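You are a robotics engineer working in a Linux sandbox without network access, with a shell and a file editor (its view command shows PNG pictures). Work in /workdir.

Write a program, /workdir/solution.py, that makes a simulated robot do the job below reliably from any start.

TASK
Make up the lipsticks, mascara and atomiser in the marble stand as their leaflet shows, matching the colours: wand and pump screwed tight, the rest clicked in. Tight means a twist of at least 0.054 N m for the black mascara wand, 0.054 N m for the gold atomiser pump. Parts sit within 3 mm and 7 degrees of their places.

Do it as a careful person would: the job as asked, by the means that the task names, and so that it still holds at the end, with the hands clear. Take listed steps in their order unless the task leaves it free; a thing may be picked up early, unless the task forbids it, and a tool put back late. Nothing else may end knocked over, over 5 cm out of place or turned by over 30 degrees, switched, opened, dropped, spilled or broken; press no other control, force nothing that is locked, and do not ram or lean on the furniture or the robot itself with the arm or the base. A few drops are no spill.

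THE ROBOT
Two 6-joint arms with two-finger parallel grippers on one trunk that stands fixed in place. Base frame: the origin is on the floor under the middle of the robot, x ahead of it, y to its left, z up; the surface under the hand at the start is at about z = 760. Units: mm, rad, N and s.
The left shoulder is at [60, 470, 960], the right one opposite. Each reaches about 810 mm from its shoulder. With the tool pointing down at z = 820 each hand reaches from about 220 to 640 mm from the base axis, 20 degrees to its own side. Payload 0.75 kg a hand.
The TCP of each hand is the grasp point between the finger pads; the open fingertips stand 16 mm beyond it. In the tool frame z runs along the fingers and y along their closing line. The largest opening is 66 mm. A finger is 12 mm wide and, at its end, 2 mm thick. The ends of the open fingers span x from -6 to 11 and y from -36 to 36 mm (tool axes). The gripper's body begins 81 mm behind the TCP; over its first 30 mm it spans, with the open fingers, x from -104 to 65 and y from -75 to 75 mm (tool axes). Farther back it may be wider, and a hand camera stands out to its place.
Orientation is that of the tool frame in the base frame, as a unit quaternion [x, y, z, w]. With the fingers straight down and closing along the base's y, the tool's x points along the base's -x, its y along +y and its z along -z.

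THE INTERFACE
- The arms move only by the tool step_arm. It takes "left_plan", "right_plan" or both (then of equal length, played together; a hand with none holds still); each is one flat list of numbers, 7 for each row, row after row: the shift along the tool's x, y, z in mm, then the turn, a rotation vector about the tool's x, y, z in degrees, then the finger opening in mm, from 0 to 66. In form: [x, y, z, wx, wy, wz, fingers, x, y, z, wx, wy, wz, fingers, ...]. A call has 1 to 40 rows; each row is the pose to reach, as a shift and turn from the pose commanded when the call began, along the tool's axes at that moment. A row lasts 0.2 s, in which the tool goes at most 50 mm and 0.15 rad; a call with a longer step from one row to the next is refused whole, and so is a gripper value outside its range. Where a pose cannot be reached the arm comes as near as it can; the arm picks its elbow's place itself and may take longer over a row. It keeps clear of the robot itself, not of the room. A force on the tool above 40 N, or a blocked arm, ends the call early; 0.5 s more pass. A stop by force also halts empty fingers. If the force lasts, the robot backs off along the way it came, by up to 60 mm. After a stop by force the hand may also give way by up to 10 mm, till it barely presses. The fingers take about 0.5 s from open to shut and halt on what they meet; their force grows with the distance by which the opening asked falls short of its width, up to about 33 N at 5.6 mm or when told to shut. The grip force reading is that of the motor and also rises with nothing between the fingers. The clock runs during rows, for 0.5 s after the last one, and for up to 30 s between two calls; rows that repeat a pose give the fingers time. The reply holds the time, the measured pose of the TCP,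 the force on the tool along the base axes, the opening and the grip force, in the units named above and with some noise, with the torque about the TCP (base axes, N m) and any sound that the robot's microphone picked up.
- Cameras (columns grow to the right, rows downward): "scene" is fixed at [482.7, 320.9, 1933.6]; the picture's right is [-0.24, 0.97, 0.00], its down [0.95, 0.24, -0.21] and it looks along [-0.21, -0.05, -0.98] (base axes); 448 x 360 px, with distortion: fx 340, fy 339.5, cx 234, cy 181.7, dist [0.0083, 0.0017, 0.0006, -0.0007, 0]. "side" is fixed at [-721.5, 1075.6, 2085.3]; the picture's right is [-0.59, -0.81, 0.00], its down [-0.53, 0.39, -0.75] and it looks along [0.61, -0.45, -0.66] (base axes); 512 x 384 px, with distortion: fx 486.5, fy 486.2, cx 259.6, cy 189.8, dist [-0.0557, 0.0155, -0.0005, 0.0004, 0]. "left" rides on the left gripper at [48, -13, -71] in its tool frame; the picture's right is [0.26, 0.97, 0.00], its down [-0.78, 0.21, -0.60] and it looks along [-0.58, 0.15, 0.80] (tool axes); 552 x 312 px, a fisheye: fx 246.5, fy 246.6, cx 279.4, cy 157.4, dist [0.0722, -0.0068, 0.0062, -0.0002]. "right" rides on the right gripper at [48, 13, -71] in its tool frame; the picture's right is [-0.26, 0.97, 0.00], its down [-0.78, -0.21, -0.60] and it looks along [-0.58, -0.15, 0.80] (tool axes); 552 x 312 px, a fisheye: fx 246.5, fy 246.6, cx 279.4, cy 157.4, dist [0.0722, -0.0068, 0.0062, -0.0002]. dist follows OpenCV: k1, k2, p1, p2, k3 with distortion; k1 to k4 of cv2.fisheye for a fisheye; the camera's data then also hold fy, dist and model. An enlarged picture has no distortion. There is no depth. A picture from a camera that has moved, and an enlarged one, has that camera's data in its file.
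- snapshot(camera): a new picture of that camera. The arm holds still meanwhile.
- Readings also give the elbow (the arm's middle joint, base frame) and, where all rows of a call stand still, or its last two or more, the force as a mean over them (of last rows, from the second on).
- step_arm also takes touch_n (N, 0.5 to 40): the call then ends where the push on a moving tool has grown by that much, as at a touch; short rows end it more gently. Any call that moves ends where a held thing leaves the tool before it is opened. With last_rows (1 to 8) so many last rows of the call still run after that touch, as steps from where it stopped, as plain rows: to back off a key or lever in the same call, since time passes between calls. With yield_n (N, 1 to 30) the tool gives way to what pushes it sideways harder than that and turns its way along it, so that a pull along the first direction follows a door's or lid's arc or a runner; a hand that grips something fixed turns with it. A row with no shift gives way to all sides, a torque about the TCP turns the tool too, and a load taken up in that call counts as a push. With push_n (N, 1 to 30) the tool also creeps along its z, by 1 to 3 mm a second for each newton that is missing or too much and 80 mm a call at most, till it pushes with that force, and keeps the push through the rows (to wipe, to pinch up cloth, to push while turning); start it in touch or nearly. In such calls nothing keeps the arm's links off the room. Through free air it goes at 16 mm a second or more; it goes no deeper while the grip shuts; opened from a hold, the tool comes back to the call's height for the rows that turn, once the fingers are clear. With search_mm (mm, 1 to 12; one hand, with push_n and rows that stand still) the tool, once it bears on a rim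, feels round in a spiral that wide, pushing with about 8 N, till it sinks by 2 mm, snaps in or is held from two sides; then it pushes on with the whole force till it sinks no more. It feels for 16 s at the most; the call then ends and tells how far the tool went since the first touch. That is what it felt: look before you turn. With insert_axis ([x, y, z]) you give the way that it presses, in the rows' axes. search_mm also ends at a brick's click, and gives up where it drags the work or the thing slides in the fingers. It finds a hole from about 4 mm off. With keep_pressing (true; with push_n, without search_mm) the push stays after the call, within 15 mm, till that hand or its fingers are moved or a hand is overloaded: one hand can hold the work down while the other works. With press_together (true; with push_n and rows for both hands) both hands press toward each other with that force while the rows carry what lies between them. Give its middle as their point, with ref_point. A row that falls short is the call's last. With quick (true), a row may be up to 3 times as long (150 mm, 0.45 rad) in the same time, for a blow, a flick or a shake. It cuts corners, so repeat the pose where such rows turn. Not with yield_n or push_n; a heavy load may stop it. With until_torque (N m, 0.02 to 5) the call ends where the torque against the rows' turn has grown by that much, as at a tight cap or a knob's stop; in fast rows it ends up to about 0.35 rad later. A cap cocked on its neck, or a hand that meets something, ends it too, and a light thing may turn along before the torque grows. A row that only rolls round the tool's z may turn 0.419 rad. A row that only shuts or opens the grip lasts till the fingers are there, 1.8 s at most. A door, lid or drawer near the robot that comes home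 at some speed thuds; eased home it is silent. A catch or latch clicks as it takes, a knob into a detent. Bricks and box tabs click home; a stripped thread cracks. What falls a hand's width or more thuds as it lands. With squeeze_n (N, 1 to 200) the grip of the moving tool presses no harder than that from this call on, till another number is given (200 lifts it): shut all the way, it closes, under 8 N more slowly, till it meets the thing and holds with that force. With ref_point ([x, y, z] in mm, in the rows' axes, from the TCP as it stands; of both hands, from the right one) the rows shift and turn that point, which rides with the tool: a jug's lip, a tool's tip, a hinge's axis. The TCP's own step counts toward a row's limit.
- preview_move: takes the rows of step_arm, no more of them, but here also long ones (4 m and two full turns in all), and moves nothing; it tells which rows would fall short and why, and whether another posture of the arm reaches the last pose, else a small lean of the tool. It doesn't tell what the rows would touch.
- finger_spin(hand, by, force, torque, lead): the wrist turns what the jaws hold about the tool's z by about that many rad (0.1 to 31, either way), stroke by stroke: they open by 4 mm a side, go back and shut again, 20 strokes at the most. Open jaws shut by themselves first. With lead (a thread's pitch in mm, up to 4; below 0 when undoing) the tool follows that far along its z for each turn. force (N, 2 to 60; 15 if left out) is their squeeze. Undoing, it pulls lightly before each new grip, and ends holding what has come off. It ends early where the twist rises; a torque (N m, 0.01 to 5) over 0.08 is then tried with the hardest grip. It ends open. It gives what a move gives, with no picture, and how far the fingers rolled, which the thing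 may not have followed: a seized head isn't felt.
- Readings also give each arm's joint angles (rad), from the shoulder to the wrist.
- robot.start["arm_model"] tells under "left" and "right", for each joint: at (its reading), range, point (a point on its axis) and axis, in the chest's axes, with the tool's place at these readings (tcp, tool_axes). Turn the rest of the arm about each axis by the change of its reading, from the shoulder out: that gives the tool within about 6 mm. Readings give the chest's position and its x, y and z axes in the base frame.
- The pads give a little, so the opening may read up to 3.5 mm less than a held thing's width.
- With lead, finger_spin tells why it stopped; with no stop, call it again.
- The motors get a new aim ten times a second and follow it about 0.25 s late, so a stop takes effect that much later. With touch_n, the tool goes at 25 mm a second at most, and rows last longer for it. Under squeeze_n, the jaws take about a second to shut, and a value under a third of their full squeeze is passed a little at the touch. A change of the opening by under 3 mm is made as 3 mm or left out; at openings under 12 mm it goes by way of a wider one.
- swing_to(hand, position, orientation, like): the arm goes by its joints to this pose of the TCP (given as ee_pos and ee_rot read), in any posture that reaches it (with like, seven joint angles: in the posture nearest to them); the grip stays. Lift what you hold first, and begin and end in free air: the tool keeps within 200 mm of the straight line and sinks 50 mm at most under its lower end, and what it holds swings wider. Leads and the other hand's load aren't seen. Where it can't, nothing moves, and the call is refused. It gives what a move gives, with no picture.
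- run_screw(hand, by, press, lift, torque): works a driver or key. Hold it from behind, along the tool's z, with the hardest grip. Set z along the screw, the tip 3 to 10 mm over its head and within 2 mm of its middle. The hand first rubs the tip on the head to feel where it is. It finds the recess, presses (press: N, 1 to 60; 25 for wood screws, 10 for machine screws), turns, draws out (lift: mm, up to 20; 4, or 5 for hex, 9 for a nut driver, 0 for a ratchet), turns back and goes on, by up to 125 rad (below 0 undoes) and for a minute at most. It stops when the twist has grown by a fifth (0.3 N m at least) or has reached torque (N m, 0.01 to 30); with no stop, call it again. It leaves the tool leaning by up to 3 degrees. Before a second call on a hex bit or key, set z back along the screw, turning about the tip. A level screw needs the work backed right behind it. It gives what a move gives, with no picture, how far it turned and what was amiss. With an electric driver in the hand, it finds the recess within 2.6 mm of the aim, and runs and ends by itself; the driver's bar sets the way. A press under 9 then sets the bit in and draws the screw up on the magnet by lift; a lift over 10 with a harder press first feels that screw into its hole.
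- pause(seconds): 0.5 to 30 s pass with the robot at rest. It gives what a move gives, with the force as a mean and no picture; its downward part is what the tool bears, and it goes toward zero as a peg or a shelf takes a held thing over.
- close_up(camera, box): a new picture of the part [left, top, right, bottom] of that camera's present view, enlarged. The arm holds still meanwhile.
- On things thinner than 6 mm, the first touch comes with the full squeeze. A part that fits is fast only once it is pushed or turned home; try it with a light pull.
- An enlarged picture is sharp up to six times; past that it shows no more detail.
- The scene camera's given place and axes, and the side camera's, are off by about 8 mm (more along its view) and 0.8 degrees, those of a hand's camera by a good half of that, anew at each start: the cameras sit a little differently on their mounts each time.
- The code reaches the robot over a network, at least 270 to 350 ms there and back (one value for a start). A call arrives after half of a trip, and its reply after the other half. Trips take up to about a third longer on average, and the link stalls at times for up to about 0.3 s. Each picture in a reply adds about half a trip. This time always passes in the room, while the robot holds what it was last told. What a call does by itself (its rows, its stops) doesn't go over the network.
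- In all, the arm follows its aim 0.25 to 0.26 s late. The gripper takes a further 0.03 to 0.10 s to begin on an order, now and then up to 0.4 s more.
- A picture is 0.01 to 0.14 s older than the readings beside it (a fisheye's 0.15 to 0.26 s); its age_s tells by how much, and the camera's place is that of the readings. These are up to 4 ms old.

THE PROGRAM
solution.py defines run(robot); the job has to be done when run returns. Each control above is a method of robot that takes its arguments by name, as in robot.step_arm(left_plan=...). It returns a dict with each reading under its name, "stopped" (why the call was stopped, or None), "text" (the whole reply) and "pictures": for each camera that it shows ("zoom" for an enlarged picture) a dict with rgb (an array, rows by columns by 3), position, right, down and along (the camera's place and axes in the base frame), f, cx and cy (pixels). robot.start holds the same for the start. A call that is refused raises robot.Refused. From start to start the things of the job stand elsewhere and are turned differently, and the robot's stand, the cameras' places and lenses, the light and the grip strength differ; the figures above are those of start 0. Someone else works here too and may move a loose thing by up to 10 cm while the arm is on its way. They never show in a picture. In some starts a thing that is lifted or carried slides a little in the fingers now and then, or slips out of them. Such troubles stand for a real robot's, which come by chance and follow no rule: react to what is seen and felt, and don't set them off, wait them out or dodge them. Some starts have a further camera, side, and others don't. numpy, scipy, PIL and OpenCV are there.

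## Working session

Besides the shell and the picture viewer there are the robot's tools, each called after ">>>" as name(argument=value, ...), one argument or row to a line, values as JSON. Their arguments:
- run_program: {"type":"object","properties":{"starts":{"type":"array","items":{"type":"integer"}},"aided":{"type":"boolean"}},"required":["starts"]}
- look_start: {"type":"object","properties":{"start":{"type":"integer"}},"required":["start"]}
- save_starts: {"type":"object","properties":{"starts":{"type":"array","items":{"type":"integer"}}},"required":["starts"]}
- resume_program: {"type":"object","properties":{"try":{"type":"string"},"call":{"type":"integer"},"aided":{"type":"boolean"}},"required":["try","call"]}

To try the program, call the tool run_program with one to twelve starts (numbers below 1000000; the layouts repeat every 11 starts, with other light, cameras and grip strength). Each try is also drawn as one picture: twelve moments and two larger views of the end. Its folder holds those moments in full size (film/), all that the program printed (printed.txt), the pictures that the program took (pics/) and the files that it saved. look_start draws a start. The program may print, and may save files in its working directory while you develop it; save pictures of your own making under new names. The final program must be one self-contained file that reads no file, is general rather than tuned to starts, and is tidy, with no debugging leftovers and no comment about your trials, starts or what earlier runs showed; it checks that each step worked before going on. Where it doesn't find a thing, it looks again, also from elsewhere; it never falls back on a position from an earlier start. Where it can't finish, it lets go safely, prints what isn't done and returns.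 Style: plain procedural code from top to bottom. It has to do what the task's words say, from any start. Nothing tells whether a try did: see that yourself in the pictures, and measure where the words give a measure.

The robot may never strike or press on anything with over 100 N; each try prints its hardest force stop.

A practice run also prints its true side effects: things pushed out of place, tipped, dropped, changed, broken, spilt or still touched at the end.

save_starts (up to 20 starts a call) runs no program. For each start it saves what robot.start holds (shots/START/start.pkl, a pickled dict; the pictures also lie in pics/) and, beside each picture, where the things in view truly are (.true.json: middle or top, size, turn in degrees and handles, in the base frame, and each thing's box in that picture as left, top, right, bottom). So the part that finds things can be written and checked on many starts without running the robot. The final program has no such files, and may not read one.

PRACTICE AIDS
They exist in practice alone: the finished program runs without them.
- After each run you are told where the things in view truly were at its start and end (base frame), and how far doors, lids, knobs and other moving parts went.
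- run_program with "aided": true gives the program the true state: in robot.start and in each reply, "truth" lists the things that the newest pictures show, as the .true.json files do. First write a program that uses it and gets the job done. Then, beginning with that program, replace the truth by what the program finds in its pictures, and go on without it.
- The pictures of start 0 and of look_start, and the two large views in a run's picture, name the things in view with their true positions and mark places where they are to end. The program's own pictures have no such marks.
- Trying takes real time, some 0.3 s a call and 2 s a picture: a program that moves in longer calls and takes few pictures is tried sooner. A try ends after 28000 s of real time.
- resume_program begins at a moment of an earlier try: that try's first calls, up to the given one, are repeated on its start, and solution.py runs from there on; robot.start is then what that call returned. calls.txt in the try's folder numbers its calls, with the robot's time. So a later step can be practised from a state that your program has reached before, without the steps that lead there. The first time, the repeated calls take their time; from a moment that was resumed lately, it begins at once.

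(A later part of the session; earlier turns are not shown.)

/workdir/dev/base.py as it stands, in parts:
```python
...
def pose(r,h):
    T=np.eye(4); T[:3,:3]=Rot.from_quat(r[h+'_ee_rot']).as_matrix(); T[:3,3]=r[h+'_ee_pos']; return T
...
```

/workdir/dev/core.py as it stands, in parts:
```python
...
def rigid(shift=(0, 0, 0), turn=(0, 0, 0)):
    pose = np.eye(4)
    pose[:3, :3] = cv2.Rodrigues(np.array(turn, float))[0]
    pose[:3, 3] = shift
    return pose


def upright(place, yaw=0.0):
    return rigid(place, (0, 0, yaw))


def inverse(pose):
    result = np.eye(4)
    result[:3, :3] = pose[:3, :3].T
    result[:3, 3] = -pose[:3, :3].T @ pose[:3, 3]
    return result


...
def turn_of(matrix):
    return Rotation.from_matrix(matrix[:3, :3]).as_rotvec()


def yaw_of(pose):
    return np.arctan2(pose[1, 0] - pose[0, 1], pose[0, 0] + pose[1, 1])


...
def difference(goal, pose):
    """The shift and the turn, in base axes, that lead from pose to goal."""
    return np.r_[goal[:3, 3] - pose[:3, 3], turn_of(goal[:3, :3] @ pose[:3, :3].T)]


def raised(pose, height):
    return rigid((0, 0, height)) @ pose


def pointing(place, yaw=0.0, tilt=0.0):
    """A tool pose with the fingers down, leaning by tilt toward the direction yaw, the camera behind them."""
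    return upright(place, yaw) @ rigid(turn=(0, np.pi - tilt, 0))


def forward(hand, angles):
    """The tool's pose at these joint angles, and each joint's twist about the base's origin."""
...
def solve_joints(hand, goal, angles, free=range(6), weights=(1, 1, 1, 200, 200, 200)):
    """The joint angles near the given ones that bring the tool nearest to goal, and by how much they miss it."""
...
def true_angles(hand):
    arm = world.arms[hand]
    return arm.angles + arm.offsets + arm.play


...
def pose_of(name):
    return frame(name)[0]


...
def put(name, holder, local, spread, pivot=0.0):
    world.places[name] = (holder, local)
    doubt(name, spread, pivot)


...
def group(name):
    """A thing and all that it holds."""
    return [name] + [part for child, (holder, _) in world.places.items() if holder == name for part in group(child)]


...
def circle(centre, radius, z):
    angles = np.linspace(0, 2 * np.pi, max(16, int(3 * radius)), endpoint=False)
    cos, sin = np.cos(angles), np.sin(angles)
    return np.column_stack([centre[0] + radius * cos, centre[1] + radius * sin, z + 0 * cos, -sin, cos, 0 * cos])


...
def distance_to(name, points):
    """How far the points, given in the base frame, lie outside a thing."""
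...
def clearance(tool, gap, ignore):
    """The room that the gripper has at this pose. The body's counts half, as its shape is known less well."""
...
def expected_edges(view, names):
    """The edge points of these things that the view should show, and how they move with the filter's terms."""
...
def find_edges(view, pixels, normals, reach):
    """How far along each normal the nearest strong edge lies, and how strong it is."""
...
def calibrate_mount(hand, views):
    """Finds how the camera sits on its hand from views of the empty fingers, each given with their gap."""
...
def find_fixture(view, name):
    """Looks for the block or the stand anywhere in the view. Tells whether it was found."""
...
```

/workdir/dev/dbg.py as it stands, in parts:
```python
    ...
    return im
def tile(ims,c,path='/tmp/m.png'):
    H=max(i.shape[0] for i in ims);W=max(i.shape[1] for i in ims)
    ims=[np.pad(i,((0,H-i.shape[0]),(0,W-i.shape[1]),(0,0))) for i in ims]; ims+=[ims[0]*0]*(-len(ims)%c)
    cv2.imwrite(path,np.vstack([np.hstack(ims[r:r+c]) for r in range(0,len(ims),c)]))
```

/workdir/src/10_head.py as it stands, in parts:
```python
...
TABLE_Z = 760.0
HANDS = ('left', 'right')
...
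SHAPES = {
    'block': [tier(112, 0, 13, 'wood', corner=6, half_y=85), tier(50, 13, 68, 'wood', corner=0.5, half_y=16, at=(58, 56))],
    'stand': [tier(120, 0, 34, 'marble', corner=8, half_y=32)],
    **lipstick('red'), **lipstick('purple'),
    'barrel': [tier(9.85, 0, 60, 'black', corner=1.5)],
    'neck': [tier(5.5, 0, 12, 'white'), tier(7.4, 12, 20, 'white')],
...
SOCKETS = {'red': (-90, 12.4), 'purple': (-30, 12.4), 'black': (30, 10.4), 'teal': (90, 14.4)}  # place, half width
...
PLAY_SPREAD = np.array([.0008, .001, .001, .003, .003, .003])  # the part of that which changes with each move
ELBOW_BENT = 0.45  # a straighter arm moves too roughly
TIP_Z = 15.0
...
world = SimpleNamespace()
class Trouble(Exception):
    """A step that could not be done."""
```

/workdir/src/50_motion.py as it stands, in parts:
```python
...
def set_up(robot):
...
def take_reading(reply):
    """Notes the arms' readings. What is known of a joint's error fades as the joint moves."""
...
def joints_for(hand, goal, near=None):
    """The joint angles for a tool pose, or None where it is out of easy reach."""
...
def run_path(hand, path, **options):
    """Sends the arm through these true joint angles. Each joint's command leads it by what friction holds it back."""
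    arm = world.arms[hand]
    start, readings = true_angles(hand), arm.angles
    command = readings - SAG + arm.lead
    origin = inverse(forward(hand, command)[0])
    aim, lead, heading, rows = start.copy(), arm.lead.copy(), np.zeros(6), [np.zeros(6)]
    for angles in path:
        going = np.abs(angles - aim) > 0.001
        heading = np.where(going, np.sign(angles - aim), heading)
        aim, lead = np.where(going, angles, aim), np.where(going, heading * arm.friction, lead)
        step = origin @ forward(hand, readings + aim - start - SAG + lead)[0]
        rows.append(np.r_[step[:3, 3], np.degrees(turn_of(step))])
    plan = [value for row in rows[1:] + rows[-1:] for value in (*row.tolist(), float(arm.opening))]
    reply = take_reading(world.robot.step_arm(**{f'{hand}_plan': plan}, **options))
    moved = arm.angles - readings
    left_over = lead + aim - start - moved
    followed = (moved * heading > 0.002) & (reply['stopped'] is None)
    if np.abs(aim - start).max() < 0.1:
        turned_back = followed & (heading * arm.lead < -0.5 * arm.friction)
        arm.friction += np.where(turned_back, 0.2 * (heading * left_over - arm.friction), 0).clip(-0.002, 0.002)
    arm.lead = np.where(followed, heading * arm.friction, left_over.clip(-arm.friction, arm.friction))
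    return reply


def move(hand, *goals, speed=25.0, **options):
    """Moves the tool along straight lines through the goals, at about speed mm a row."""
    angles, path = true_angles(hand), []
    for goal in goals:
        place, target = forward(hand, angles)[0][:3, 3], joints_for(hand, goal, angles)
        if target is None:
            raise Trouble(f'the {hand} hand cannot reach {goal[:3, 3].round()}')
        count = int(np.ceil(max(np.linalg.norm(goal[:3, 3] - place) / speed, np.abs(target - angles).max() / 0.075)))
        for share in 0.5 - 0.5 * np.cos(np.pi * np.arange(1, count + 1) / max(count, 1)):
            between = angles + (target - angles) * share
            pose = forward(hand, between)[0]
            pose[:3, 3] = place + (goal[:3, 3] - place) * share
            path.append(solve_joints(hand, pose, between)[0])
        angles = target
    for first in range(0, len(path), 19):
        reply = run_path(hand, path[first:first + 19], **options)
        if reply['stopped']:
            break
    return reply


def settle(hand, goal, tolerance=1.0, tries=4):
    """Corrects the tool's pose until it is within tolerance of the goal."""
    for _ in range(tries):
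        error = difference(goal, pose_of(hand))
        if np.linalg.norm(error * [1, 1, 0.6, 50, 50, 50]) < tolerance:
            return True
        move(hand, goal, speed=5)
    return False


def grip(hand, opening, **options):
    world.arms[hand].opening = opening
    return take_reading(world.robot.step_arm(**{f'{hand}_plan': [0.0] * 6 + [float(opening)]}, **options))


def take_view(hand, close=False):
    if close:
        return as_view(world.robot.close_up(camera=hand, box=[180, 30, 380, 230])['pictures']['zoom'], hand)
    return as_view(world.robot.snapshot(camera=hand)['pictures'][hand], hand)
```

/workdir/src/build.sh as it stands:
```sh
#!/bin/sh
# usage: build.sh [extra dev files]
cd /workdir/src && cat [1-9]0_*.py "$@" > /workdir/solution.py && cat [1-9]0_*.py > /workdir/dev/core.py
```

```bash
cd /workdir/src && sed -i 's/ELBOW_BENT = 0.45/ELBOW_BENT = 0.65/' 10_head.py && cat > 60_steps.py <<'EOF'
# ---------------------------------------------------------------- taking and setting down

PAD = np.array([2.5, 0, TIP_Z - 6])  # the point between the pads that is put on a part's axis
GRIP_HEIGHTS = {'case': 32, 'refill': 39, 'cover': 33, 'barrel': 48, 'neck': 18, 'wand': 82, 'flask': 43, 'pump': 69,
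                'teal cover': 17}
LOOKOUTS = {'right': ((370, -95, 965), (345, -20, 930)), 'left': ((420, 180, 950), (380, 110, 920))}
FIXTURES = {'right': 'block', 'left': 'stand'}
CARRY_Z = 850.0


def kind(name):
    return name if name == 'teal cover' else name.split()[-1]


def scenery():
    return [name for fixture in ('block', 'stand') if pose_of(fixture)[2, 3] > 0 for name in group(fixture)]


def survey():
    for hand in HANDS:
        move(hand, pointing(LOOKOUTS[hand][0]), speed=30)
    for hand in HANDS:
        views = []
        for opening in (66, 44, 22):
            grip(hand, opening)
            views.append((take_view(hand), world.arms[hand].gap))
        calibrate_mount(hand, views)
        grip(hand, 66)
        if not find_fixture(take_view(hand), FIXTURES[hand]):
            raise Trouble(f'no {FIXTURES[hand]}')
    for hand in HANDS:
        move(hand, pointing(LOOKOUTS[hand][1], 0.5 if hand == 'right' else -0.5))
        view = take_view(hand)
        fit(view, group(FIXTURES[hand]), spread=10)
        fit(view, scenery(), spread=20)
        move(hand, pointing(LOOKOUTS[hand][0]))


def width_at_grip(name):
    height = GRIP_HEIGHTS[kind(name)]
    return 2 * next(prism.half[0] for prism in SHAPES[name] if prism.top >= height)


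def grasp_pose(name, part, yaw, tilt):
    return part @ pointing((0, 0, GRIP_HEIGHTS[kind(name)]), yaw, tilt) @ rigid(-PAD)


def choose_grasp(hand, name, tilts, yaws=None):
    part, opening = pose_of(name), width_at_grip(name) + 14
    if yaws is None:
        yaws = np.radians(np.arange(0, 360, 30 if SHAPES[name][0].round else 90))
    options = []
    for tilt in np.radians(tilts):
        for yaw in yaws:
            tool = grasp_pose(name, part, yaw, tilt)
            angles = joints_for(hand, tool)
            if angles is not None and joints_for(hand, raised(tool, 70)) is not None:
                room = clearance(tool, opening, [name])
                facing = np.cos(yaw + yaw_of(part) - (0.5 if hand == 'right' else -0.3))
                options.append((min(room, 5) + facing - 6 * tilt + min(angles[2], 1.0) * 4, room, yaw, tilt))
    if not options:
        raise Trouble(f'the {name} is out of reach')
    print('grasp', name, hand, np.round(max(options), 2))
    return max(options)[2:]


def choose_spot():
    spots = np.array([(x, y, TABLE_Z + 5) for x in range(275, 380, 10) for y in range(0, 170, 10)], float)
    room = np.minimum(distance_to('block', spots), distance_to('stand', spots))
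    reach = np.linalg.norm(spots - world.arms['right'].points[1], axis=1)
    return spots[np.argmin(reach + 10 * (50 - room).clip(0))] - (0, 0, 5)


def take(hand, name, tilts, yaws=None):
    yaw, tilt = choose_grasp(hand, name, tilts, yaws)
    world.arms[hand].opening = width_at_grip(name) + 14

    def goal(height):
        return raised(grasp_pose(name, pose_of(name), yaw, tilt), height)

    top = max(pose_of(hand)[2, 3], 900)
    move(hand, raised(pose_of(hand), top - pose_of(hand)[2, 3]), goal(top - goal(0)[2, 3]), goal(45))
    view = take_view(hand)
    fit(view, scenery(), spread=6)
    if name not in scenery():
        fit(view, [name], spread=15)
    move(hand, goal(22), speed=10)
    settle(hand, goal(22), 1.5)
    fit(take_view(hand), sorted({*scenery(), name}))
    move(hand, goal(0), speed=6)
    settle(hand, goal(0), 1.0)
    fit(take_view(hand), sorted({*scenery(), name}))
    print('at grasp', difference(goal(0), pose_of(hand)))
    grip(hand, 0)
    put(name, hand, inverse(pose_of(hand)) @ pose_of(name), (1, 1, 1, .03, .03, .03), GRIP_HEIGHTS[kind(name)])
    move(hand, raised(pose_of(hand), 12), speed=4)
    move(hand, raised(pose_of(hand), 50), speed=15)
    fit(take_view(hand, close=True), [name], spread=8)
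    print('in hand', world.places[name][1], world.arms[hand].gap)


def tool_for(name, part):
    """The tool pose that brings a held part to this pose."""
    return part @ inverse(world.places[name][1])


def set_down(hand, name, spot):
    tool = pose_of(hand)
    heading = np.arctan2(-tool[1, 0], -tool[0, 0])
    part = upright(spot, yaw_of(pose_of(name)) + 0.9 - heading)
    top = raised(pose_of(hand), max(0, CARRY_Z + 25 - pose_of(name)[2, 3]))
    move(hand, top, raised(tool_for(name, part), CARRY_Z + 25 - TABLE_Z), raised(tool_for(name, part), 15))
    fit(take_view(hand), [*scenery(), name], spread=4)
    move(hand, raised(tool_for(name, part), -1), speed=4)
    print('set down', difference(part, pose_of(name)))
    standing = upright((*pose_of(name)[:2, 3], 0), yaw_of(pose_of(name)))
    grip(hand, width_at_grip(name) + 14)
    put(name, 'table', standing, (2, 2, 0.1, .002, .002, .05))
    move(hand, raised(pose_of(hand), 45), speed=10)
    view = take_view(hand)
    fit(view, scenery())
    fit(view, [name], spread=8)
    move(hand, raised(pose_of(hand), 70), pointing((330, -130, 950), 0.5))


EOF
cat > hooks.py <<'EOF'
# ---- development hooks
import pickle, os, time, inspect
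np.set_printoptions(suppress=True, linewidth=220, precision=2)
DBG = SimpleNamespace(calls=0, n=0, log=[], truth={}, verbose=True)
class Proxy:
    def __init__(self, robot): self._r = robot; self.start = robot.start; self.Refused = robot.Refused
    def __getattr__(self, k):
        f = getattr(self._r, k)
        def g(**kw):
            r = f(**kw); DBG.calls += 1
            for t in r.get('truth', []) or []: DBG.truth[t['name']] = t
            if 'left_ee_pos' in r: DBG.last = r
            DBG.log.append((DBG.calls, k, kw, {a: b for a, b in r.items() if a != 'pictures'}))
            if r.get('stopped') or any(w in r['text'] for w in ('click', 'thud', 'crack', 'sound', 'hear')): print('   #%d %s TEXT' % (DBG.calls, k), r.get('stopped'), '|', [l for l in r['text'].split('\n') if not l.startswith(('left_', 'right_', 'chest', 'clock'))])
            return r
        return g
def draw(view, names, k=2):
    e = expected_edges(view, names)
    im = cv2.resize(view['rgb'][:, :, ::-1], None, fx=k, fy=k, interpolation=cv2.INTER_CUBIC)
    if len(e.pixels):
        off, st = find_edges(view, e.pixels, e.normals, 1.5 * view['zoom'])
        for uv, r, s in zip(e.pixels, off, st):
            cv2.circle(im, tuple(np.round(((uv + .5) * k - .5) * 16).astype(int).tolist()), 14, (0, 255, 0) if abs(r) < 0.6 * view['zoom'] and s > 2.5 else (255, 0, 255), -1, cv2.LINE_AA, 4)
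    return im
def state():
    return pickle.dumps({k: v for k, v in vars(world).items() if k != 'robot'})
_fit = fit
def fit(view, names, *a, **kw):
    DBG.n += 1
    os.makedirs('fits', exist_ok=True)
    pickle.dump((state(), {k: v for k, v in view.items() if k not in ('smooth', 'rgb')}, cv2.imencode('.png', view['rgb'])[1], names, a, kw, dict(DBG.truth)), open(f'fits/{DBG.n:03d}.pkl', 'wb'))
    before = inverse(pose_of(view['hand'])) @ pose_of(names[-1])
    s = _fit(view, names, *a, **kw)
    d = inverse(before) @ inverse(pose_of(view['hand'])) @ pose_of(names[-1])
    print(f'  fit {DBG.n} #{DBG.calls} {view["hand"]} z{view["zoom"]:.1f} {names[-1]}({len(names)}) all {s["all"]:.2f} own {s[names[-1]]:.2f} moved', d[:3, 3], np.degrees(turn_of(d)))
    cv2.imwrite(f'fits/{DBG.n:03d}.jpg', draw(view, names, 2 if view['zoom'] < 1.1 else 1.3))
    return s
_run_path = run_path
def run_path(hand, path, **options):
    q0 = true_angles(hand); r = _run_path(hand, path, **options)
    if DBG.verbose: print(f'    #{DBG.calls} {hand} rows {len(path)} dq', np.round((path[-1] - q0) * 1000).astype(int), 'err', np.round((true_angles(hand) - path[-1]) * 1000).astype(int), difference(pose_of(hand), forward(hand, path[-1])[0])[:3].round(1), 'F', r[hand + '_ft_force'], 'f', np.round(world.arms[hand].friction * 1000).astype(int))
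    return r
def mark(tag):
    pickle.dump((DBG.calls, state()), open(f'state_{DBG.calls}.pkl', 'wb')); print('== MARK', tag, 'call', DBG.calls)
def restore(robot, path):
    DBG.calls, s = pickle.load(open('/workdir/runs/' + path, 'rb')); vars(world).update(pickle.loads(s)); world.robot = robot
def run(robot):
    try: experiment(Proxy(robot))
    finally: pickle.dump(DBG.log, open('log.pkl', 'wb'))
EOF
cat > x1.py <<'EOF'
def experiment(robot):
    set_up(robot); survey(); mark('surveyed')
    spot = choose_spot(); print('spot', spot)
    name = 'red case'
    take('right', name, (0, 10, 20, 30)); mark('taken')
    z = robot.close_up(camera='right', box=[330, 30, 480, 180])['pictures']['zoom']; print({k: v for k, v in z.items() if k != 'rgb'})
    z = robot.snapshot(camera='right')['pictures']['right']; print({k: v for k, v in z.items() if k != 'rgb'})
    set_down('right', name, spot); mark('down')
    take('left', name, (0,)); mark('taken left')
    u = SOCKETS['red'][0]
    def seat(h):
        s = pose_of('stand') @ upright((u, 0, 34 + h))
        k = np.round((yaw_of(pose_of(name)) - yaw_of(s)) / (np.pi / 2))
        return tool_for(name, s @ upright((0, 0, 0), k * np.pi / 2))
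    move('left', raised(pose_of('left'), 30), seat(50), seat(20))
    fit(take_view('left'), [*scenery(), name], spread=4)
    move('left', seat(6), speed=5); settle('left', seat(6))
    fit(take_view('left', True), ['stand', name])
    print(difference(seat(6), pose_of('left'))); mark('hover')
EOF
./build.sh hooks.py x1.py; cd ..; python3 -c "import solution"
```

```text
(no output)
```

>>> run_program(
  starts=[0],
  aided=true,
)

```text
start 0: the program crashed; ended at 20 s after 19 calls; force stops 0; side effects: none; picture: runs/008_start0/film.png
truly, at the start (base frame, mm): marble stand middle [481.0, 190.0, 777.0], turned -119.0 degrees; red lipstick case middle [383.0, -138.0, 784.0], turned -71.0 degrees; purple lipstick case middle [455.0, 9.0, 784.0], turned -71.0 degrees; black mascara barrel middle [474.0, -46.0, 795.0], turned -71.0 degrees; teal atomiser flask middle [456.0, -174.0, 796.0], turned -71.0 degrees; red lipstick refill middle [419.0, -64.0, 795.0], turned -71.0 degrees; purple lipstick refill middle [364.0, -83.0, 795.0], turned -71.0 degrees; red lipstick cover middle [345.0, -28.0, 786.0], turned -71.0 degrees; purple lipstick cover middle [400.0, -9.0, 786.0], turned -71.0 degrees; white mascara neck middle [401.0, -193.0, 775.0], turned -71.0 degrees; black mascara wand middle [492.0, -100.0, 825.0], turned -71.0 degrees; gold atomiser pump middle [511.0, -155.0, 820.0], turned -71.0 degrees; teal atomiser cover middle [438.0, -119.0, 776.0], turned -71.0 degrees; refill block middle [430.0, -91.0, 794.0], turned -71.0 degrees
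truly, at the end (base frame, mm): marble stand middle [481.0, 190.0, 777.0], turned -119.0 degrees; red lipstick case middle [383.0, -138.0, 784.0], turned -71.0 degrees; purple lipstick case middle [455.0, 9.0, 784.0], turned -71.0 degrees; black mascara barrel middle [474.0, -46.0, 795.0], turned -71.0 degrees; teal atomiser flask middle [456.0, -174.0, 796.0], turned -71.0 degrees; red lipstick refill middle [419.0, -64.0, 795.0], turned -71.0 degrees; purple lipstick refill middle [364.0, -83.0, 795.0], turned -71.0 degrees; red lipstick cover middle [345.0, -28.0, 786.0], turned -71.0 degrees; purple lipstick cover middle [400.0, -9.0, 786.0], turned -71.0 degrees; white mascara neck middle [401.0, -193.0, 775.0], turned -71.0 degrees; black mascara wand middle [492.0, -100.0, 825.0], turned -71.0 degrees; gold atomiser pump middle [511.0, -155.0, 820.0], turned -71.0 degrees; teal atomiser cover middle [438.0, -119.0, 776.0], turned -71.0 degrees; refill block middle [430.0, -91.0, 794.0], turned -71.0 degrees; eye pencil middle [719.0, 82.0, 835.0], turned -89.0 degrees; slim lipstick cap middle [736.0, 157.0, 828.0], turned 170.0 degrees
    #1 left rows 5 dq [-205  216  -23    0 -214 -203] err [-1  5  2 -2 -7  2] [ 1.1  0.3 -3. ] F [-7.6, 5.1, -1.0] f [ 6 13 10  4  4  6]
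    #2 right rows 3 dq [ -29  155 -197   -2   18  -27] err [ 1  7  0 -3  1  1] [-0.1 -0.2 -3.3] F [-5.7, -7.9, -2.5] f [ 6 13 10  4  4  6]
  fit 1 #10 left z1.0 stand(1) all 0.95 own 0.95 moved [-0.06 -0.44 -0.4 ] [-1.25  0.1   1.28]
  fit 2 #18 right z1.0 pump(13) all 0.70 own 0.76 moved [-1.74 -0.83 -1.2 ] [-0.73  0.52 -0.79]
Traceback (most recent call last):
  File "solution.py", line 878, in run
    try: experiment(Proxy(robot))
         ~~~~~~~~~~^^^^^^^^^^^^^^
  File "solution.py", line 881, in experiment
    set_up(robot); survey(); mark('surveyed')
                   ~~~~~~^^
  File "solution.py", line 737, in survey
    move(hand, pointing(LOOKOUTS[hand][1], 0.5 if hand == 'right' else -0.5))
    ~~~~^^^^^^^^^^^^^^^^^^^^^^^^^^^^^^^^^^^^^^^^^^^^^^^^^^^^^^^^^^^^^^^^^^^^^
  File "solution.py", line 679, in move
    reply = run_path(hand, path[first:first + 19], **options)
  File "solution.py", line 870, in run_path
    q0 = true_angles(hand); r = _run_path(hand, path, **options)
                                ~~~~~~~~~^^^^^^^^^^^^^^^^^^^^^^^
  File "solution.py", line 653, in run_path
    reply = take_reading(world.robot.step_arm(**{f'{hand}_plan': plan}, **options))
                         ~~~~~~~~~~~~~~~~~~~~^^^^^^^^^^^^^^^^^^^^^^^^^^^^^^^^^^^^^
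  File "solution.py", line 840, in g
    r = f(**kw); DBG.calls += 1
Refused: row 3 steps farther than a row can; nothing moved
```

```bash
cd /workdir/src && ls && wc -l *.py && python3 - <<'EOF'
s=open('50_motion.py').read()
old=s[s.index("def move(hand"):s.index("def settle(")]
new='''def move(hand, *goals, speed=25.0, **options):
    """Moves the tool along straight lines through the goals, at about speed mm a row."""
    angles, path = true_angles(hand), []
    for goal in goals:
        start, target = forward(hand, angles)[0], joints_for(hand, goal, angles)
        if target is None:
            raise Trouble(f'the {hand} hand cannot reach {goal[:3, 3].round()}')
        way = difference(goal, start)
        turn = max(np.linalg.norm(way[3:]), np.abs(target - angles).max())
        count = 1 + int(max(np.linalg.norm(way[:3]) / speed, turn / 0.075))
        for share in 0.5 - 0.5 * np.cos(np.pi * np.arange(1, count + 1) / count):
            between = angles + (target - angles) * share
            pose = forward(hand, between)[0]
            pose[:3, 3] = start[:3, 3] + way[:3] * share
            path.append(solve_joints(hand, pose, between)[0])
        angles = target
    for first in range(0, len(path), 30):
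        reply = run_path(hand, path[first:first + 30], **options)
        if reply['stopped']:
            break
    return reply


'''
s=s.replace(old,new)
old=s[s.index("        rows.append(np.r_[step[:3, 3]"):s.index("    reply = take_reading(world.robot.step_arm(**{f'{hand}_plan': plan}")]
new='''        row = np.r_[step[:3, 3], np.degrees(turn_of(step))]
        jump = row - rows[-1]
        pieces = 1 + int(max(np.linalg.norm(jump[:3]) / 48, np.linalg.norm(jump[3:]) / 8.2))
        rows += [row - jump * k / pieces for k in reversed(range(pieces))]
    plan = [value for row in rows[1:] + rows[-1:] for value in (*row.tolist(), float(arm.opening))]
'''
s=s.replace(old,new)
open('50_motion.py','w').write(s)
EOF
./build.sh hooks.py x1.py; cd ..; python3 -c "import solution"
```

```text
10_head.py
20_geometry.py
30_shapes.py
40_vision.py
50_motion.py
60_steps.py
build.sh
hooks.py
x1.py
   72 10_head.py
  141 20_geometry.py
  127 30_shapes.py
  249 40_vision.py
  116 50_motion.py
  125 60_steps.py
   49 hooks.py
   19 x1.py
  898 total
```

>>> run_program(
  starts=[0],
  aided=true,
)

```text
start 0: the program ran to its end; ended at 97 s after 65 calls; force stops 0; side effects: ts red case is still touched; picture: runs/009_start0/film.png
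truly, at the start (base frame, mm): marble stand middle [481.0, 190.0, 777.0], turned -119.0 degrees; red lipstick case middle [383.0, -138.0, 784.0], turned -71.0 degrees; purple lipstick case middle [455.0, 9.0, 784.0], turned -71.0 degrees; black mascara barrel middle [474.0, -46.0, 795.0], turned -71.0 degrees; teal atomiser flask middle [456.0, -174.0, 796.0], turned -71.0 degrees; red lipstick refill middle [419.0, -64.0, 795.0], turned -71.0 degrees; purple lipstick refill middle [364.0, -83.0, 795.0], turned -71.0 degrees; red lipstick cover middle [345.0, -28.0, 786.0], turned -71.0 degrees; purple lipstick cover middle [400.0, -9.0, 786.0], turned -71.0 degrees; white mascara neck middle [401.0, -193.0, 775.0], turned -71.0 degrees; black mascara wand middle [492.0, -100.0, 825.0], turned -71.0 degrees; gold atomiser pump middle [511.0, -155.0, 820.0], turned -71.0 degrees; teal atomiser cover middle [438.0, -119.0, 776.0], turned -71.0 degrees; refill block middle [430.0, -91.0, 794.0], turned -71.0 degrees
truly, at the end (base frame, mm): marble stand middle [481.0, 190.0, 777.0], turned -119.0 degrees; red lipstick case middle [526.0, 269.0, 822.0], turned -29.0 degrees; purple lipstick case middle [455.0, 9.0, 784.0], turned -71.0 degrees; black mascara barrel middle [474.0, -46.0, 795.0], turned -71.0 degrees; teal atomiser flask middle [456.0, -174.0, 796.0], turned -71.0 degrees; red lipstick refill middle [419.0, -64.0, 795.0], turned -71.0 degrees; purple lipstick refill middle [364.0, -83.0, 795.0], turned -71.0 degrees; red lipstick cover middle [345.0, -28.0, 786.0], turned -71.0 degrees; purple lipstick cover middle [400.0, -9.0, 786.0], turned -71.0 degrees; white mascara neck middle [401.0, -193.0, 775.0], turned -71.0 degrees; black mascara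 wand middle [492.0, -100.0, 825.0], turned -71.0 degrees; gold atomiser pump middle [511.0, -155.0, 820.0], turned -71.0 degrees; teal atomiser cover middle [438.0, -119.0, 776.0], turned -71.0 degrees; refill block middle [430.0, -91.0, 794.0], turned -71.0 degrees; lipstick cap middle [738.0, 206.0, 806.0], turned 174.0 degrees; lipstick cap middle [737.0, 181.0, 816.0], turned 172.0 degrees
3   1  -3 -12  -1   4] [ 0.7 -0.6  0.4] F [0.0, -1.0, 2.3] f [ 6 13 10  2  4  5]
  fit 16 #47 left z1.0 wand(14) all 0.72 own 0.00 moved [ 0.72 -1.2   0.54] [-0.01 -0.04 -0.18]
    #48 left rows 4 dq [ -2  34  16  12 -49  -5] err [ -2  -3  13   0 -14   7] [ 0.3  1.5 -1.8] F [-0.6, 0.0, 3.2] f [ 6 13 10  2  4  5]
    #49 left rows 1 dq [  2   3 -13   0  14  -7] err [ 0  1 -4  4  7 -8] [-0.9 -0.1  0.7] F [-3.3, 7.9, 2.1] f [ 6 13  9  2  3  5]
    #50 left rows 1 dq [ 0 -1  4 -4 -7  8] err [2 1 1 0 0 1] [-1.3 -0.  -0.7] F [-0.9, 1.9, 2.1] f [ 6 13  9  2  3  5]
    #51 left rows 1 dq [-2 -1 -1  0  0 -1] err [ 2  6 -8  0  2  1] [-0.5 -1.7 -0.8] F [-3.9, 6.8, 1.7] f [ 6 13  7  2  3  5]
    #52 left rows 1 dq [-2 -6  8  0 -2 -1] err [-2  4 -3  0  0 -3] [ 0.9  0.1 -1.1] F [3.7, -9.8, -2.7] f [ 6 14  8  2  3  5]
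  fit 17 #53 left z1.0 wand(14) all 0.74 own 0.00 moved [ 0.62 -0.12  0.58] [-0.   -0.11 -0.02]
at grasp [-0.77 -0.56  1.37 -0.   -0.    0.  ]
    #55 left rows 4 dq [  0 -20  -7   0  27   0] err [ 0  3 -3  0  2  0] [ 0.1 -0.3 -0.5] F [0.3, -0.3, -4.0] f [ 6 14  7  2  2  5]
    #56 left rows 4 dq [  0 -72 -47   0 119   0] err [ 0 -2  1  0  0  0] [0.  0.  0.9] F [-0.5, 0.6, -4.6] f [ 6 14  7  2  2  5]
  fit 18 #57 left z1.6 red case(1) all 0.77 own 0.77 moved [0.83 2.07 0.13] [ 0.26 -0.9   0.4 ]
in hand [[-1.    0.01  0.02  1.39]
 [ 0.01  1.   -0.    0.09]
 [-0.02 -0.   -1.   40.02]
 [ 0.    0.    0.    1.  ]] 22.8
== MARK taken left call 57
    #58 left rows 19 dq [-717   23  -13    0    5 -547] err [ -1  -2  15   3 -12  -5] [-1.7  0.6 -2.9] F [1.0, -1.6, 2.9] f [ 6 14  7  2  2  5]
  fit 19 #59 left z1.0 red case(14) all 0.87 own 0.56 moved [-0.02 -0.    0.01] [0.02 0.01 0.02]
    #60 left rows 3 dq [ -1  17   7  -4 -24   3] err [ 1  8 -5  4  8  2] [-1.3 -1.  -2.4] F [-1.2, -0.2, 1.4] f [ 6 14  7  2  2  4]
    #61 left rows 1 dq [-1 -8  5 -4 -8 -2] err [ 0  1 -2 -1 -3  2] [ 1.2 -0.5  0.3] F [8.9, -4.5, -2.2] f [ 6 14  7  2  2  4]
    #62 left rows 1 dq [ 0 -1  2  1  3 -2] err [ 0 -6  9  2 -5  0] [-1.1 -0.1  0.9] F [10.3, -5.6, -2.0] f [ 6 14  7  2  2  4]
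    #63 left rows 1 dq [ 0  6 -9 -2  5  0] err [ 0 -6  2  1 -1  0] [ 0.3 -0.5  2.8] F [-8.7, 3.1, -0.3] f [ 6 14  8  2  2  4]
    #64 left rows 1 dq [ 0  6 -2 -1  1  0] err [ 0 -1 -7 -3  6  0] [ 1.3 -0.1  2.8] F [-6.1, 3.3, 0.5] f [ 6 14  8  2  2  4]
  fit 20 #65 left z1.6 red case(2) all 0.82 own 0.77 moved [-0.   -0.01 -0.04] [-0.03  0.04 -0.01]
[-1.27  0.41 -2.84 -0.    0.    0.  ]
== MARK hover call 65
```

```bash
cd /workdir/runs/009_start0; head -75 printed.txt; cat > /workdir/dev/tl.py <<'EOF'
import sys, cv2, numpy as np
# tl.py cols width files...
c,W=int(sys.argv[1]),int(sys.argv[2]); ims=[]
for f in sys.argv[3:]:
    i=cv2.imread(f); i=cv2.resize(i,(W,int(i.shape[0]*W/i.shape[1])),interpolation=cv2.INTER_AREA); cv2.putText(i,f[-22:],(4,14),0,.45,(0,255,255),1); ims.append(i)
ims+=[ims[0][:1]*0]*(-len(ims)%c); rows=[]
for r in range(0,len(ims),c):
    H=max(i.shape[0] for i in ims[r:r+c]); rows.append(np.hstack([np.pad(i,((0,H-i.shape[0]),(0,0),(0,0))) for i in ims[r:r+c]]))
cv2.imwrite('/tmp/m.png',np.vstack(rows))
EOF
python3 /workdir/dev/tl.py 2 800 fits/009.jpg fits/013.jpg fits/015.jpg fits/019.jpg fits/010.jpg fits/020.jpg
```

```text
    #1 left rows 5 dq [-205  216  -23    0 -214 -203] err [-1  5  2 -2 -7  2] [ 1.1  0.3 -3. ] F [-7.6, 5.1, -1.0] f [ 6 13 10  4  4  6]
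    #2 right rows 3 dq [ -29  155 -197   -2   18  -27] err [ 1  7  0 -3  1  1] [-0.1 -0.2 -3.3] F [-5.7, -7.9, -2.5] f [ 6 13 10  4  4  6]
  fit 1 #10 left z1.0 stand(1) all 0.95 own 0.95 moved [-0.07 -0.45 -0.4 ] [-1.25  0.09  1.28]
  fit 2 #18 right z1.0 pump(13) all 0.70 own 0.74 moved [-1.72 -0.8  -1.21] [-0.72  0.53 -0.79]
    #19 left rows 7 dq [ 167   81  -43    9  -17 -336] err [ 2 -5  7  7  0 -1] [-2.9 -0.2  0.6] F [-4.8, 6.0, -0.7] f [ 6 13 10  4  4  6]
  fit 3 #20 left z1.0 stand(1) all 0.96 own 0.96 moved [-0.07 -1.3  -0.26] [-0.04 -0.09  0.04]
  fit 4 #20 left z1.0 stand(14) all 0.91 own 0.94 moved [0.01 0.14 0.04] [ 0.23 -0.   -0.01]
    #21 left rows 7 dq [-167  -87   40   -6   41  347] err [ 0  2 -2 -8 10  0] [-0.3  2.1 -0.2] F [7.6, -6.5, 0.0] f [ 6 13 10  4  4  6]
    #22 right rows 7 dq [ 125  195 -230   19   38 -364] err [  6 -10  19   5  -5   0] [-5.2 -0.5 -0.7] F [-6.7, -11.0, -2.0] f [ 6 13 10  4  4  6]
  fit 5 #23 right z1.0 pump(13) all 0.74 own 0.00 moved [-0.53 -1.43 -0.11] [-0.03 -0.07  0.07]
  fit 6 #23 right z1.0 stand(14) all 0.77 own 0.95 moved [-0.17  0.36  0.5 ] [ 0.02  0.06 -0.11]
    #24 right rows 7 dq [-128 -196  216   -6  -24  382] err [-2  2 -5 -6 -6  1] [3.3 0.3 0.4] F [6.7, 8.5, 0.5] f [ 6 13 10  4  4  6]
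== MARK surveyed call 24
spot [275.  10. 760.]
grasp red case right [9.98 5.99 1.57 0.  ]
    #25 right rows 12 dq [ -87   46  324    7 -361 -414] err [ 0 -2  4 12 -1 -9] [-2.1  0.7 -0. ] F [0.6, 2.5, 2.9] f [ 6 13 10  4  4  6]
  fit 7 #26 right z1.0 stand(14) all 0.74 own 0.00 moved [-0.25 -1.31  0.19] [0.04 0.02 0.16]
    #27 right rows 3 dq [  2  41  15 -14 -57   9] err [ 3 -1 -3 -9  6 10] [ 0.2 -0.2  1.1] F [0.9, 0.6, 2.3] f [ 5 13 10  2  4  4]
  fit 8 #28 right z1.0 wand(14) all 0.75 own 0.77 moved [0.2  0.48 0.75] [ 0.09 -0.01 -0.05]
    #29 right rows 4 dq [ -3  39  17   8 -60  -8] err [ 3  2 -1 -6  1  4] [-0.4  0.2 -0.8] F [1.3, 2.0, 1.5] f [ 5 13 10  2  4  5]
  fit 9 #30 right z1.0 wand(14) all 0.74 own 0.00 moved [-0.24 -0.09  0.07] [-0.01  0.01  0.03]
at grasp [ 0.21  0.02  0.91  0.01  0.   -0.  ]
    #32 right rows 4 dq [  0 -22  -7   0  29   0] err [-3 -6  2 10  3 -9] [-0.5 -0.1  2.4] F [-1.2, -0.3, -3.8] f [ 5 12 10  2  3  5]
    #33 right rows 4 dq [  0 -81 -47   0 128   1] err [ 0  1  1  0 -1 -1] [-0.2 -0.1 -0.6] F [-1.4, 0.2, -3.9] f [ 5 12 10  2  3  5]
  fit 10 #34 right z1.6 red case(1) all 0.70 own 0.70 moved [0.23 1.55 0.29] [ 0.78 -0.05 -0.12]
in hand [[ 0.   -1.    0.01  1.41]
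 [-1.   -0.   -0.    0.19]
 [ 0.   -0.01 -1.   39.8 ]
 [ 0.    0.    0.    1.  ]] 22.8
== MARK taken call 34
{'position': array([ 336.7, -139.8,  942.4]), 'right': array([-0.04,  1.  ,  0.01]), 'down': array([0.81, 0.03, 0.59]), 'along': array([ 0.59,  0.03, -0.81]), 'f': 627.8, 'cx': -130.8, 'cy': 457.4, 'age_s': 0.209}
{'position': array([ 336.8, -139.8,  942.6]), 'right': array([-0.04,  1.  ,  0.01]), 'down': array([0.81, 0.03, 0.59]), 'along': array([ 0.59,  0.03, -0.81]), 'f': 246.5, 'cx': 279.4, 'cy': 157.4, 'fy': 246.6, 'dist': array([ 0.07, -0.01,  0.01, -0.  ]), 'model': 'fisheye', 'age_s': 0.231}
    #37 right rows 14 dq [ 359  293 -336   -4   57 -214] err [  4  -5  13  -3 -12  -4] [-2.  -0.2 -1.1] F [0.8, 2.4, 2.8] f [ 5 12 10  2  3  5]
  fit 11 #38 right z1.0 red case(14) all 0.65 own 0.49 moved [-0.   -0.03  0.02] [ 0.01 -0.03  0.  ]
    #39 right rows 4 dq [ -3  26   0   2 -26   6] err [-8 -5  2  0 -1  3] [ 3.9 -1.4  1.9] F [-1.1, -1.8, 5.9] f [ 4 12 10  2  3  4]
set down [-3.92  1.31 -0.86 -0.    0.    0.01]
    #41 right rows 5 dq [  0 -65 -37   0 102   0] err [ 0 16 -5  2 11  3] [-1.4 -2.2 -7. ] F [0.8, 0.7, -4.1] f [ 4 12 10  2  3  4]
  fit 12 #42 right z1.0 stand(13) all 0.80 own 0.97 moved [ 0.28  0.32 -0.24] [-0.06 -0.01 -0.04]
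  fit 13 #42 right z1.0 red case(1) all 0.79 own 0.79 moved [ 0.41 -1.05  0.11] [-0.01  0.01 -0.17]
    #43 right rows 10 dq [-241 -459  391    0   39  148] err [ -1 -17  18   2 -13  -3] [-1.4 -1.9  2.2] F [5.8, 7.1, 0.0] f [ 4 12 10  2  3  4]
== MARK down call 43
grasp red case left [ 9.93 18.1   0.    0.  ]
    #44 left rows 16 dq [ 454  296 -129    6 -172 -246] err [  0  12 -14   7   4  -7] [-0.6 -2.5 -2.6] F [0.7, 0.3, 2.1] f [ 6 13 10  4  4  6]
  fit 14 #45 left z1.0 stand(13) all 0.75 own 0.98 moved [ 0.06  0.63 -0.05] [ 0.08 -0.1  -0.06]
  fit 15 #45 left z1.0 red case(1) all 0.80 own 0.80 moved [ 0.35 -0.02 -0.13] [ 0.03 -0.01  0.17]
    #46 left rows 3 dq [ -1  20  36  -7 -61   7] err [  3   1  -3 -12  -1   4] [ 0.7 -0.6  0.4] F [0.0, -1.0, 2.3] f [ 6 13 10  2  4  5]
  fit 16 #47 left z1.0 wand(14) all 0.72 own 0.00 moved [ 0.72 -1.2   0.54] [-0.01 -0.04 -0.18]
    #48 left rows 4 dq [ -2  34  16  12 -49  -5] err [ -2  -3  13   0 -14   7] [ 0.3  1.5 -1.8] F [-0.6, 0.0, 3.2] f [ 6 13 10  2  4  5]
    #49 left rows 1 dq [  2   3 -13   0  14  -7] err [ 0  1 -4  4  7 -8] [-0.9 -0.1  0.7] F [-3.3, 7.9, 2.1] f [ 6 13  9  2  3  5]
    #50 left rows 1 dq [ 0 -1  4 -4 -7  8] err [2 1 1 0 0 1] [-1.3 -0.  -0.7] F [-0.9, 1.9, 2.1] f [ 6 13  9  2  3  5]
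    #51 left rows 1 dq [-2 -1 -1  0  0 -1] err [ 2  6 -8  0  2  1] [-0.5 -1.7 -0.8] F [-3.9, 6.8, 1.7] f [ 6 13  7  2  3  5]
    #52 left rows 1 dq [-2 -6  8  0 -2 -1] err [-2  4 -3  0  0 -3] [ 0.9  0.1 -1.1] F [3.7, -9.8, -2.7] f [ 6 14  8  2  3  5]
  fit 17 #53 left z1.0 wand(14) all 0.74 own 0.00 moved [ 0.62 -0.12  0.58] [-0.   -0.11 -0.02]
at grasp [-0.77 -0.56  1.37 -0.   -0.    0.  ]
    #55 left rows 4 dq [  0 -20  -7   0  27   0] err [ 0  3 -3  0  2  0] [ 0.1 -0.3 -0.5] F [0.3, -0.3, -4.0] f [ 6 14  7  2  2  5]
    #56 left rows 4 dq [  0 -72 -47   0 119   0] err [ 0 -2  1  0  0  0] [0.  0.  0.9] F [-0.5, 0.6, -4.6] f [ 6 14  7  2  2  5]
  fit 18 #57 left z1.6 red case(1) all 0.77 own 0.77 moved [0.83 2.07 0.13] [ 0.26 -0.9   0.4 ]
in hand [[-1.    0.01  0.02  1.39]
 [ 0.01  1.   -0.    0.09]
 [-0.02 -0.   -1.   40.02]
 [ 0.    0.    0.    1.  ]] 22.8
== MARK taken left call 57
    #58 left rows 19 dq [-717   23  -13    0    5 -547] err [ -1  -2  15   3 -12  -5] [-1.7  0.6 -2.9] F [1.0, -1.6, 2.9] f [ 6 14  7  2  2  5]
  fit 19 #59 left z1.0 red case(14) all 0.87 own 0.56 moved [-0.02 -0.    0.01] [0.02 0.01 0.02]
    #60 left rows 3 dq [ -1  17   7  -4 -24   3] err [ 1  8 -5  4  8  2] [-1.3 -1.  -2.4] F [-1.2, -0.2, 1.4] f [ 6 14  7  2  2  4]
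    #61 left rows 1 dq [-1 -8  5 -4 -8 -2] err [ 0  1 -2 -1 -3  2] [ 1.2 -0.5  0.3] F [8.9, -4.5, -2.2] f [ 6 14  7  2  2  4]
    #62 left rows 1 dq [ 0 -1  2  1  3 -2] err [ 0 -6  9  2 -5  0] [-1.1 -0.1  0.9] F [10.3, -5.6, -2.0] f [ 6 14  7  2  2  4]
    #63 left rows 1 dq [ 0  6 -9 -2  5  0] err [ 0 -6  2  1 -1  0] [ 0.3 -0.5  2.8] F [-8.7, 3.1, -0.3] f [ 6 14  8  2  2  4]
    #64 left rows 1 dq [ 0  6 -2 -1  1  0] err [ 0 -1 -7 -3  6  0] [ 1.3 -0.1  2.8] F [-6.1, 3.3, 0.5] f [ 6 14  8  2  2  4]
  fit 20 #65 left z1.6 red case(2) all 0.82 own 0.77 moved [-0.   -0.01 -0.04] [-0.03  0.04 -0.01]
[-1.27  0.41 -2.84 -0.    0.    0.  ]
== MARK hover call 65
```

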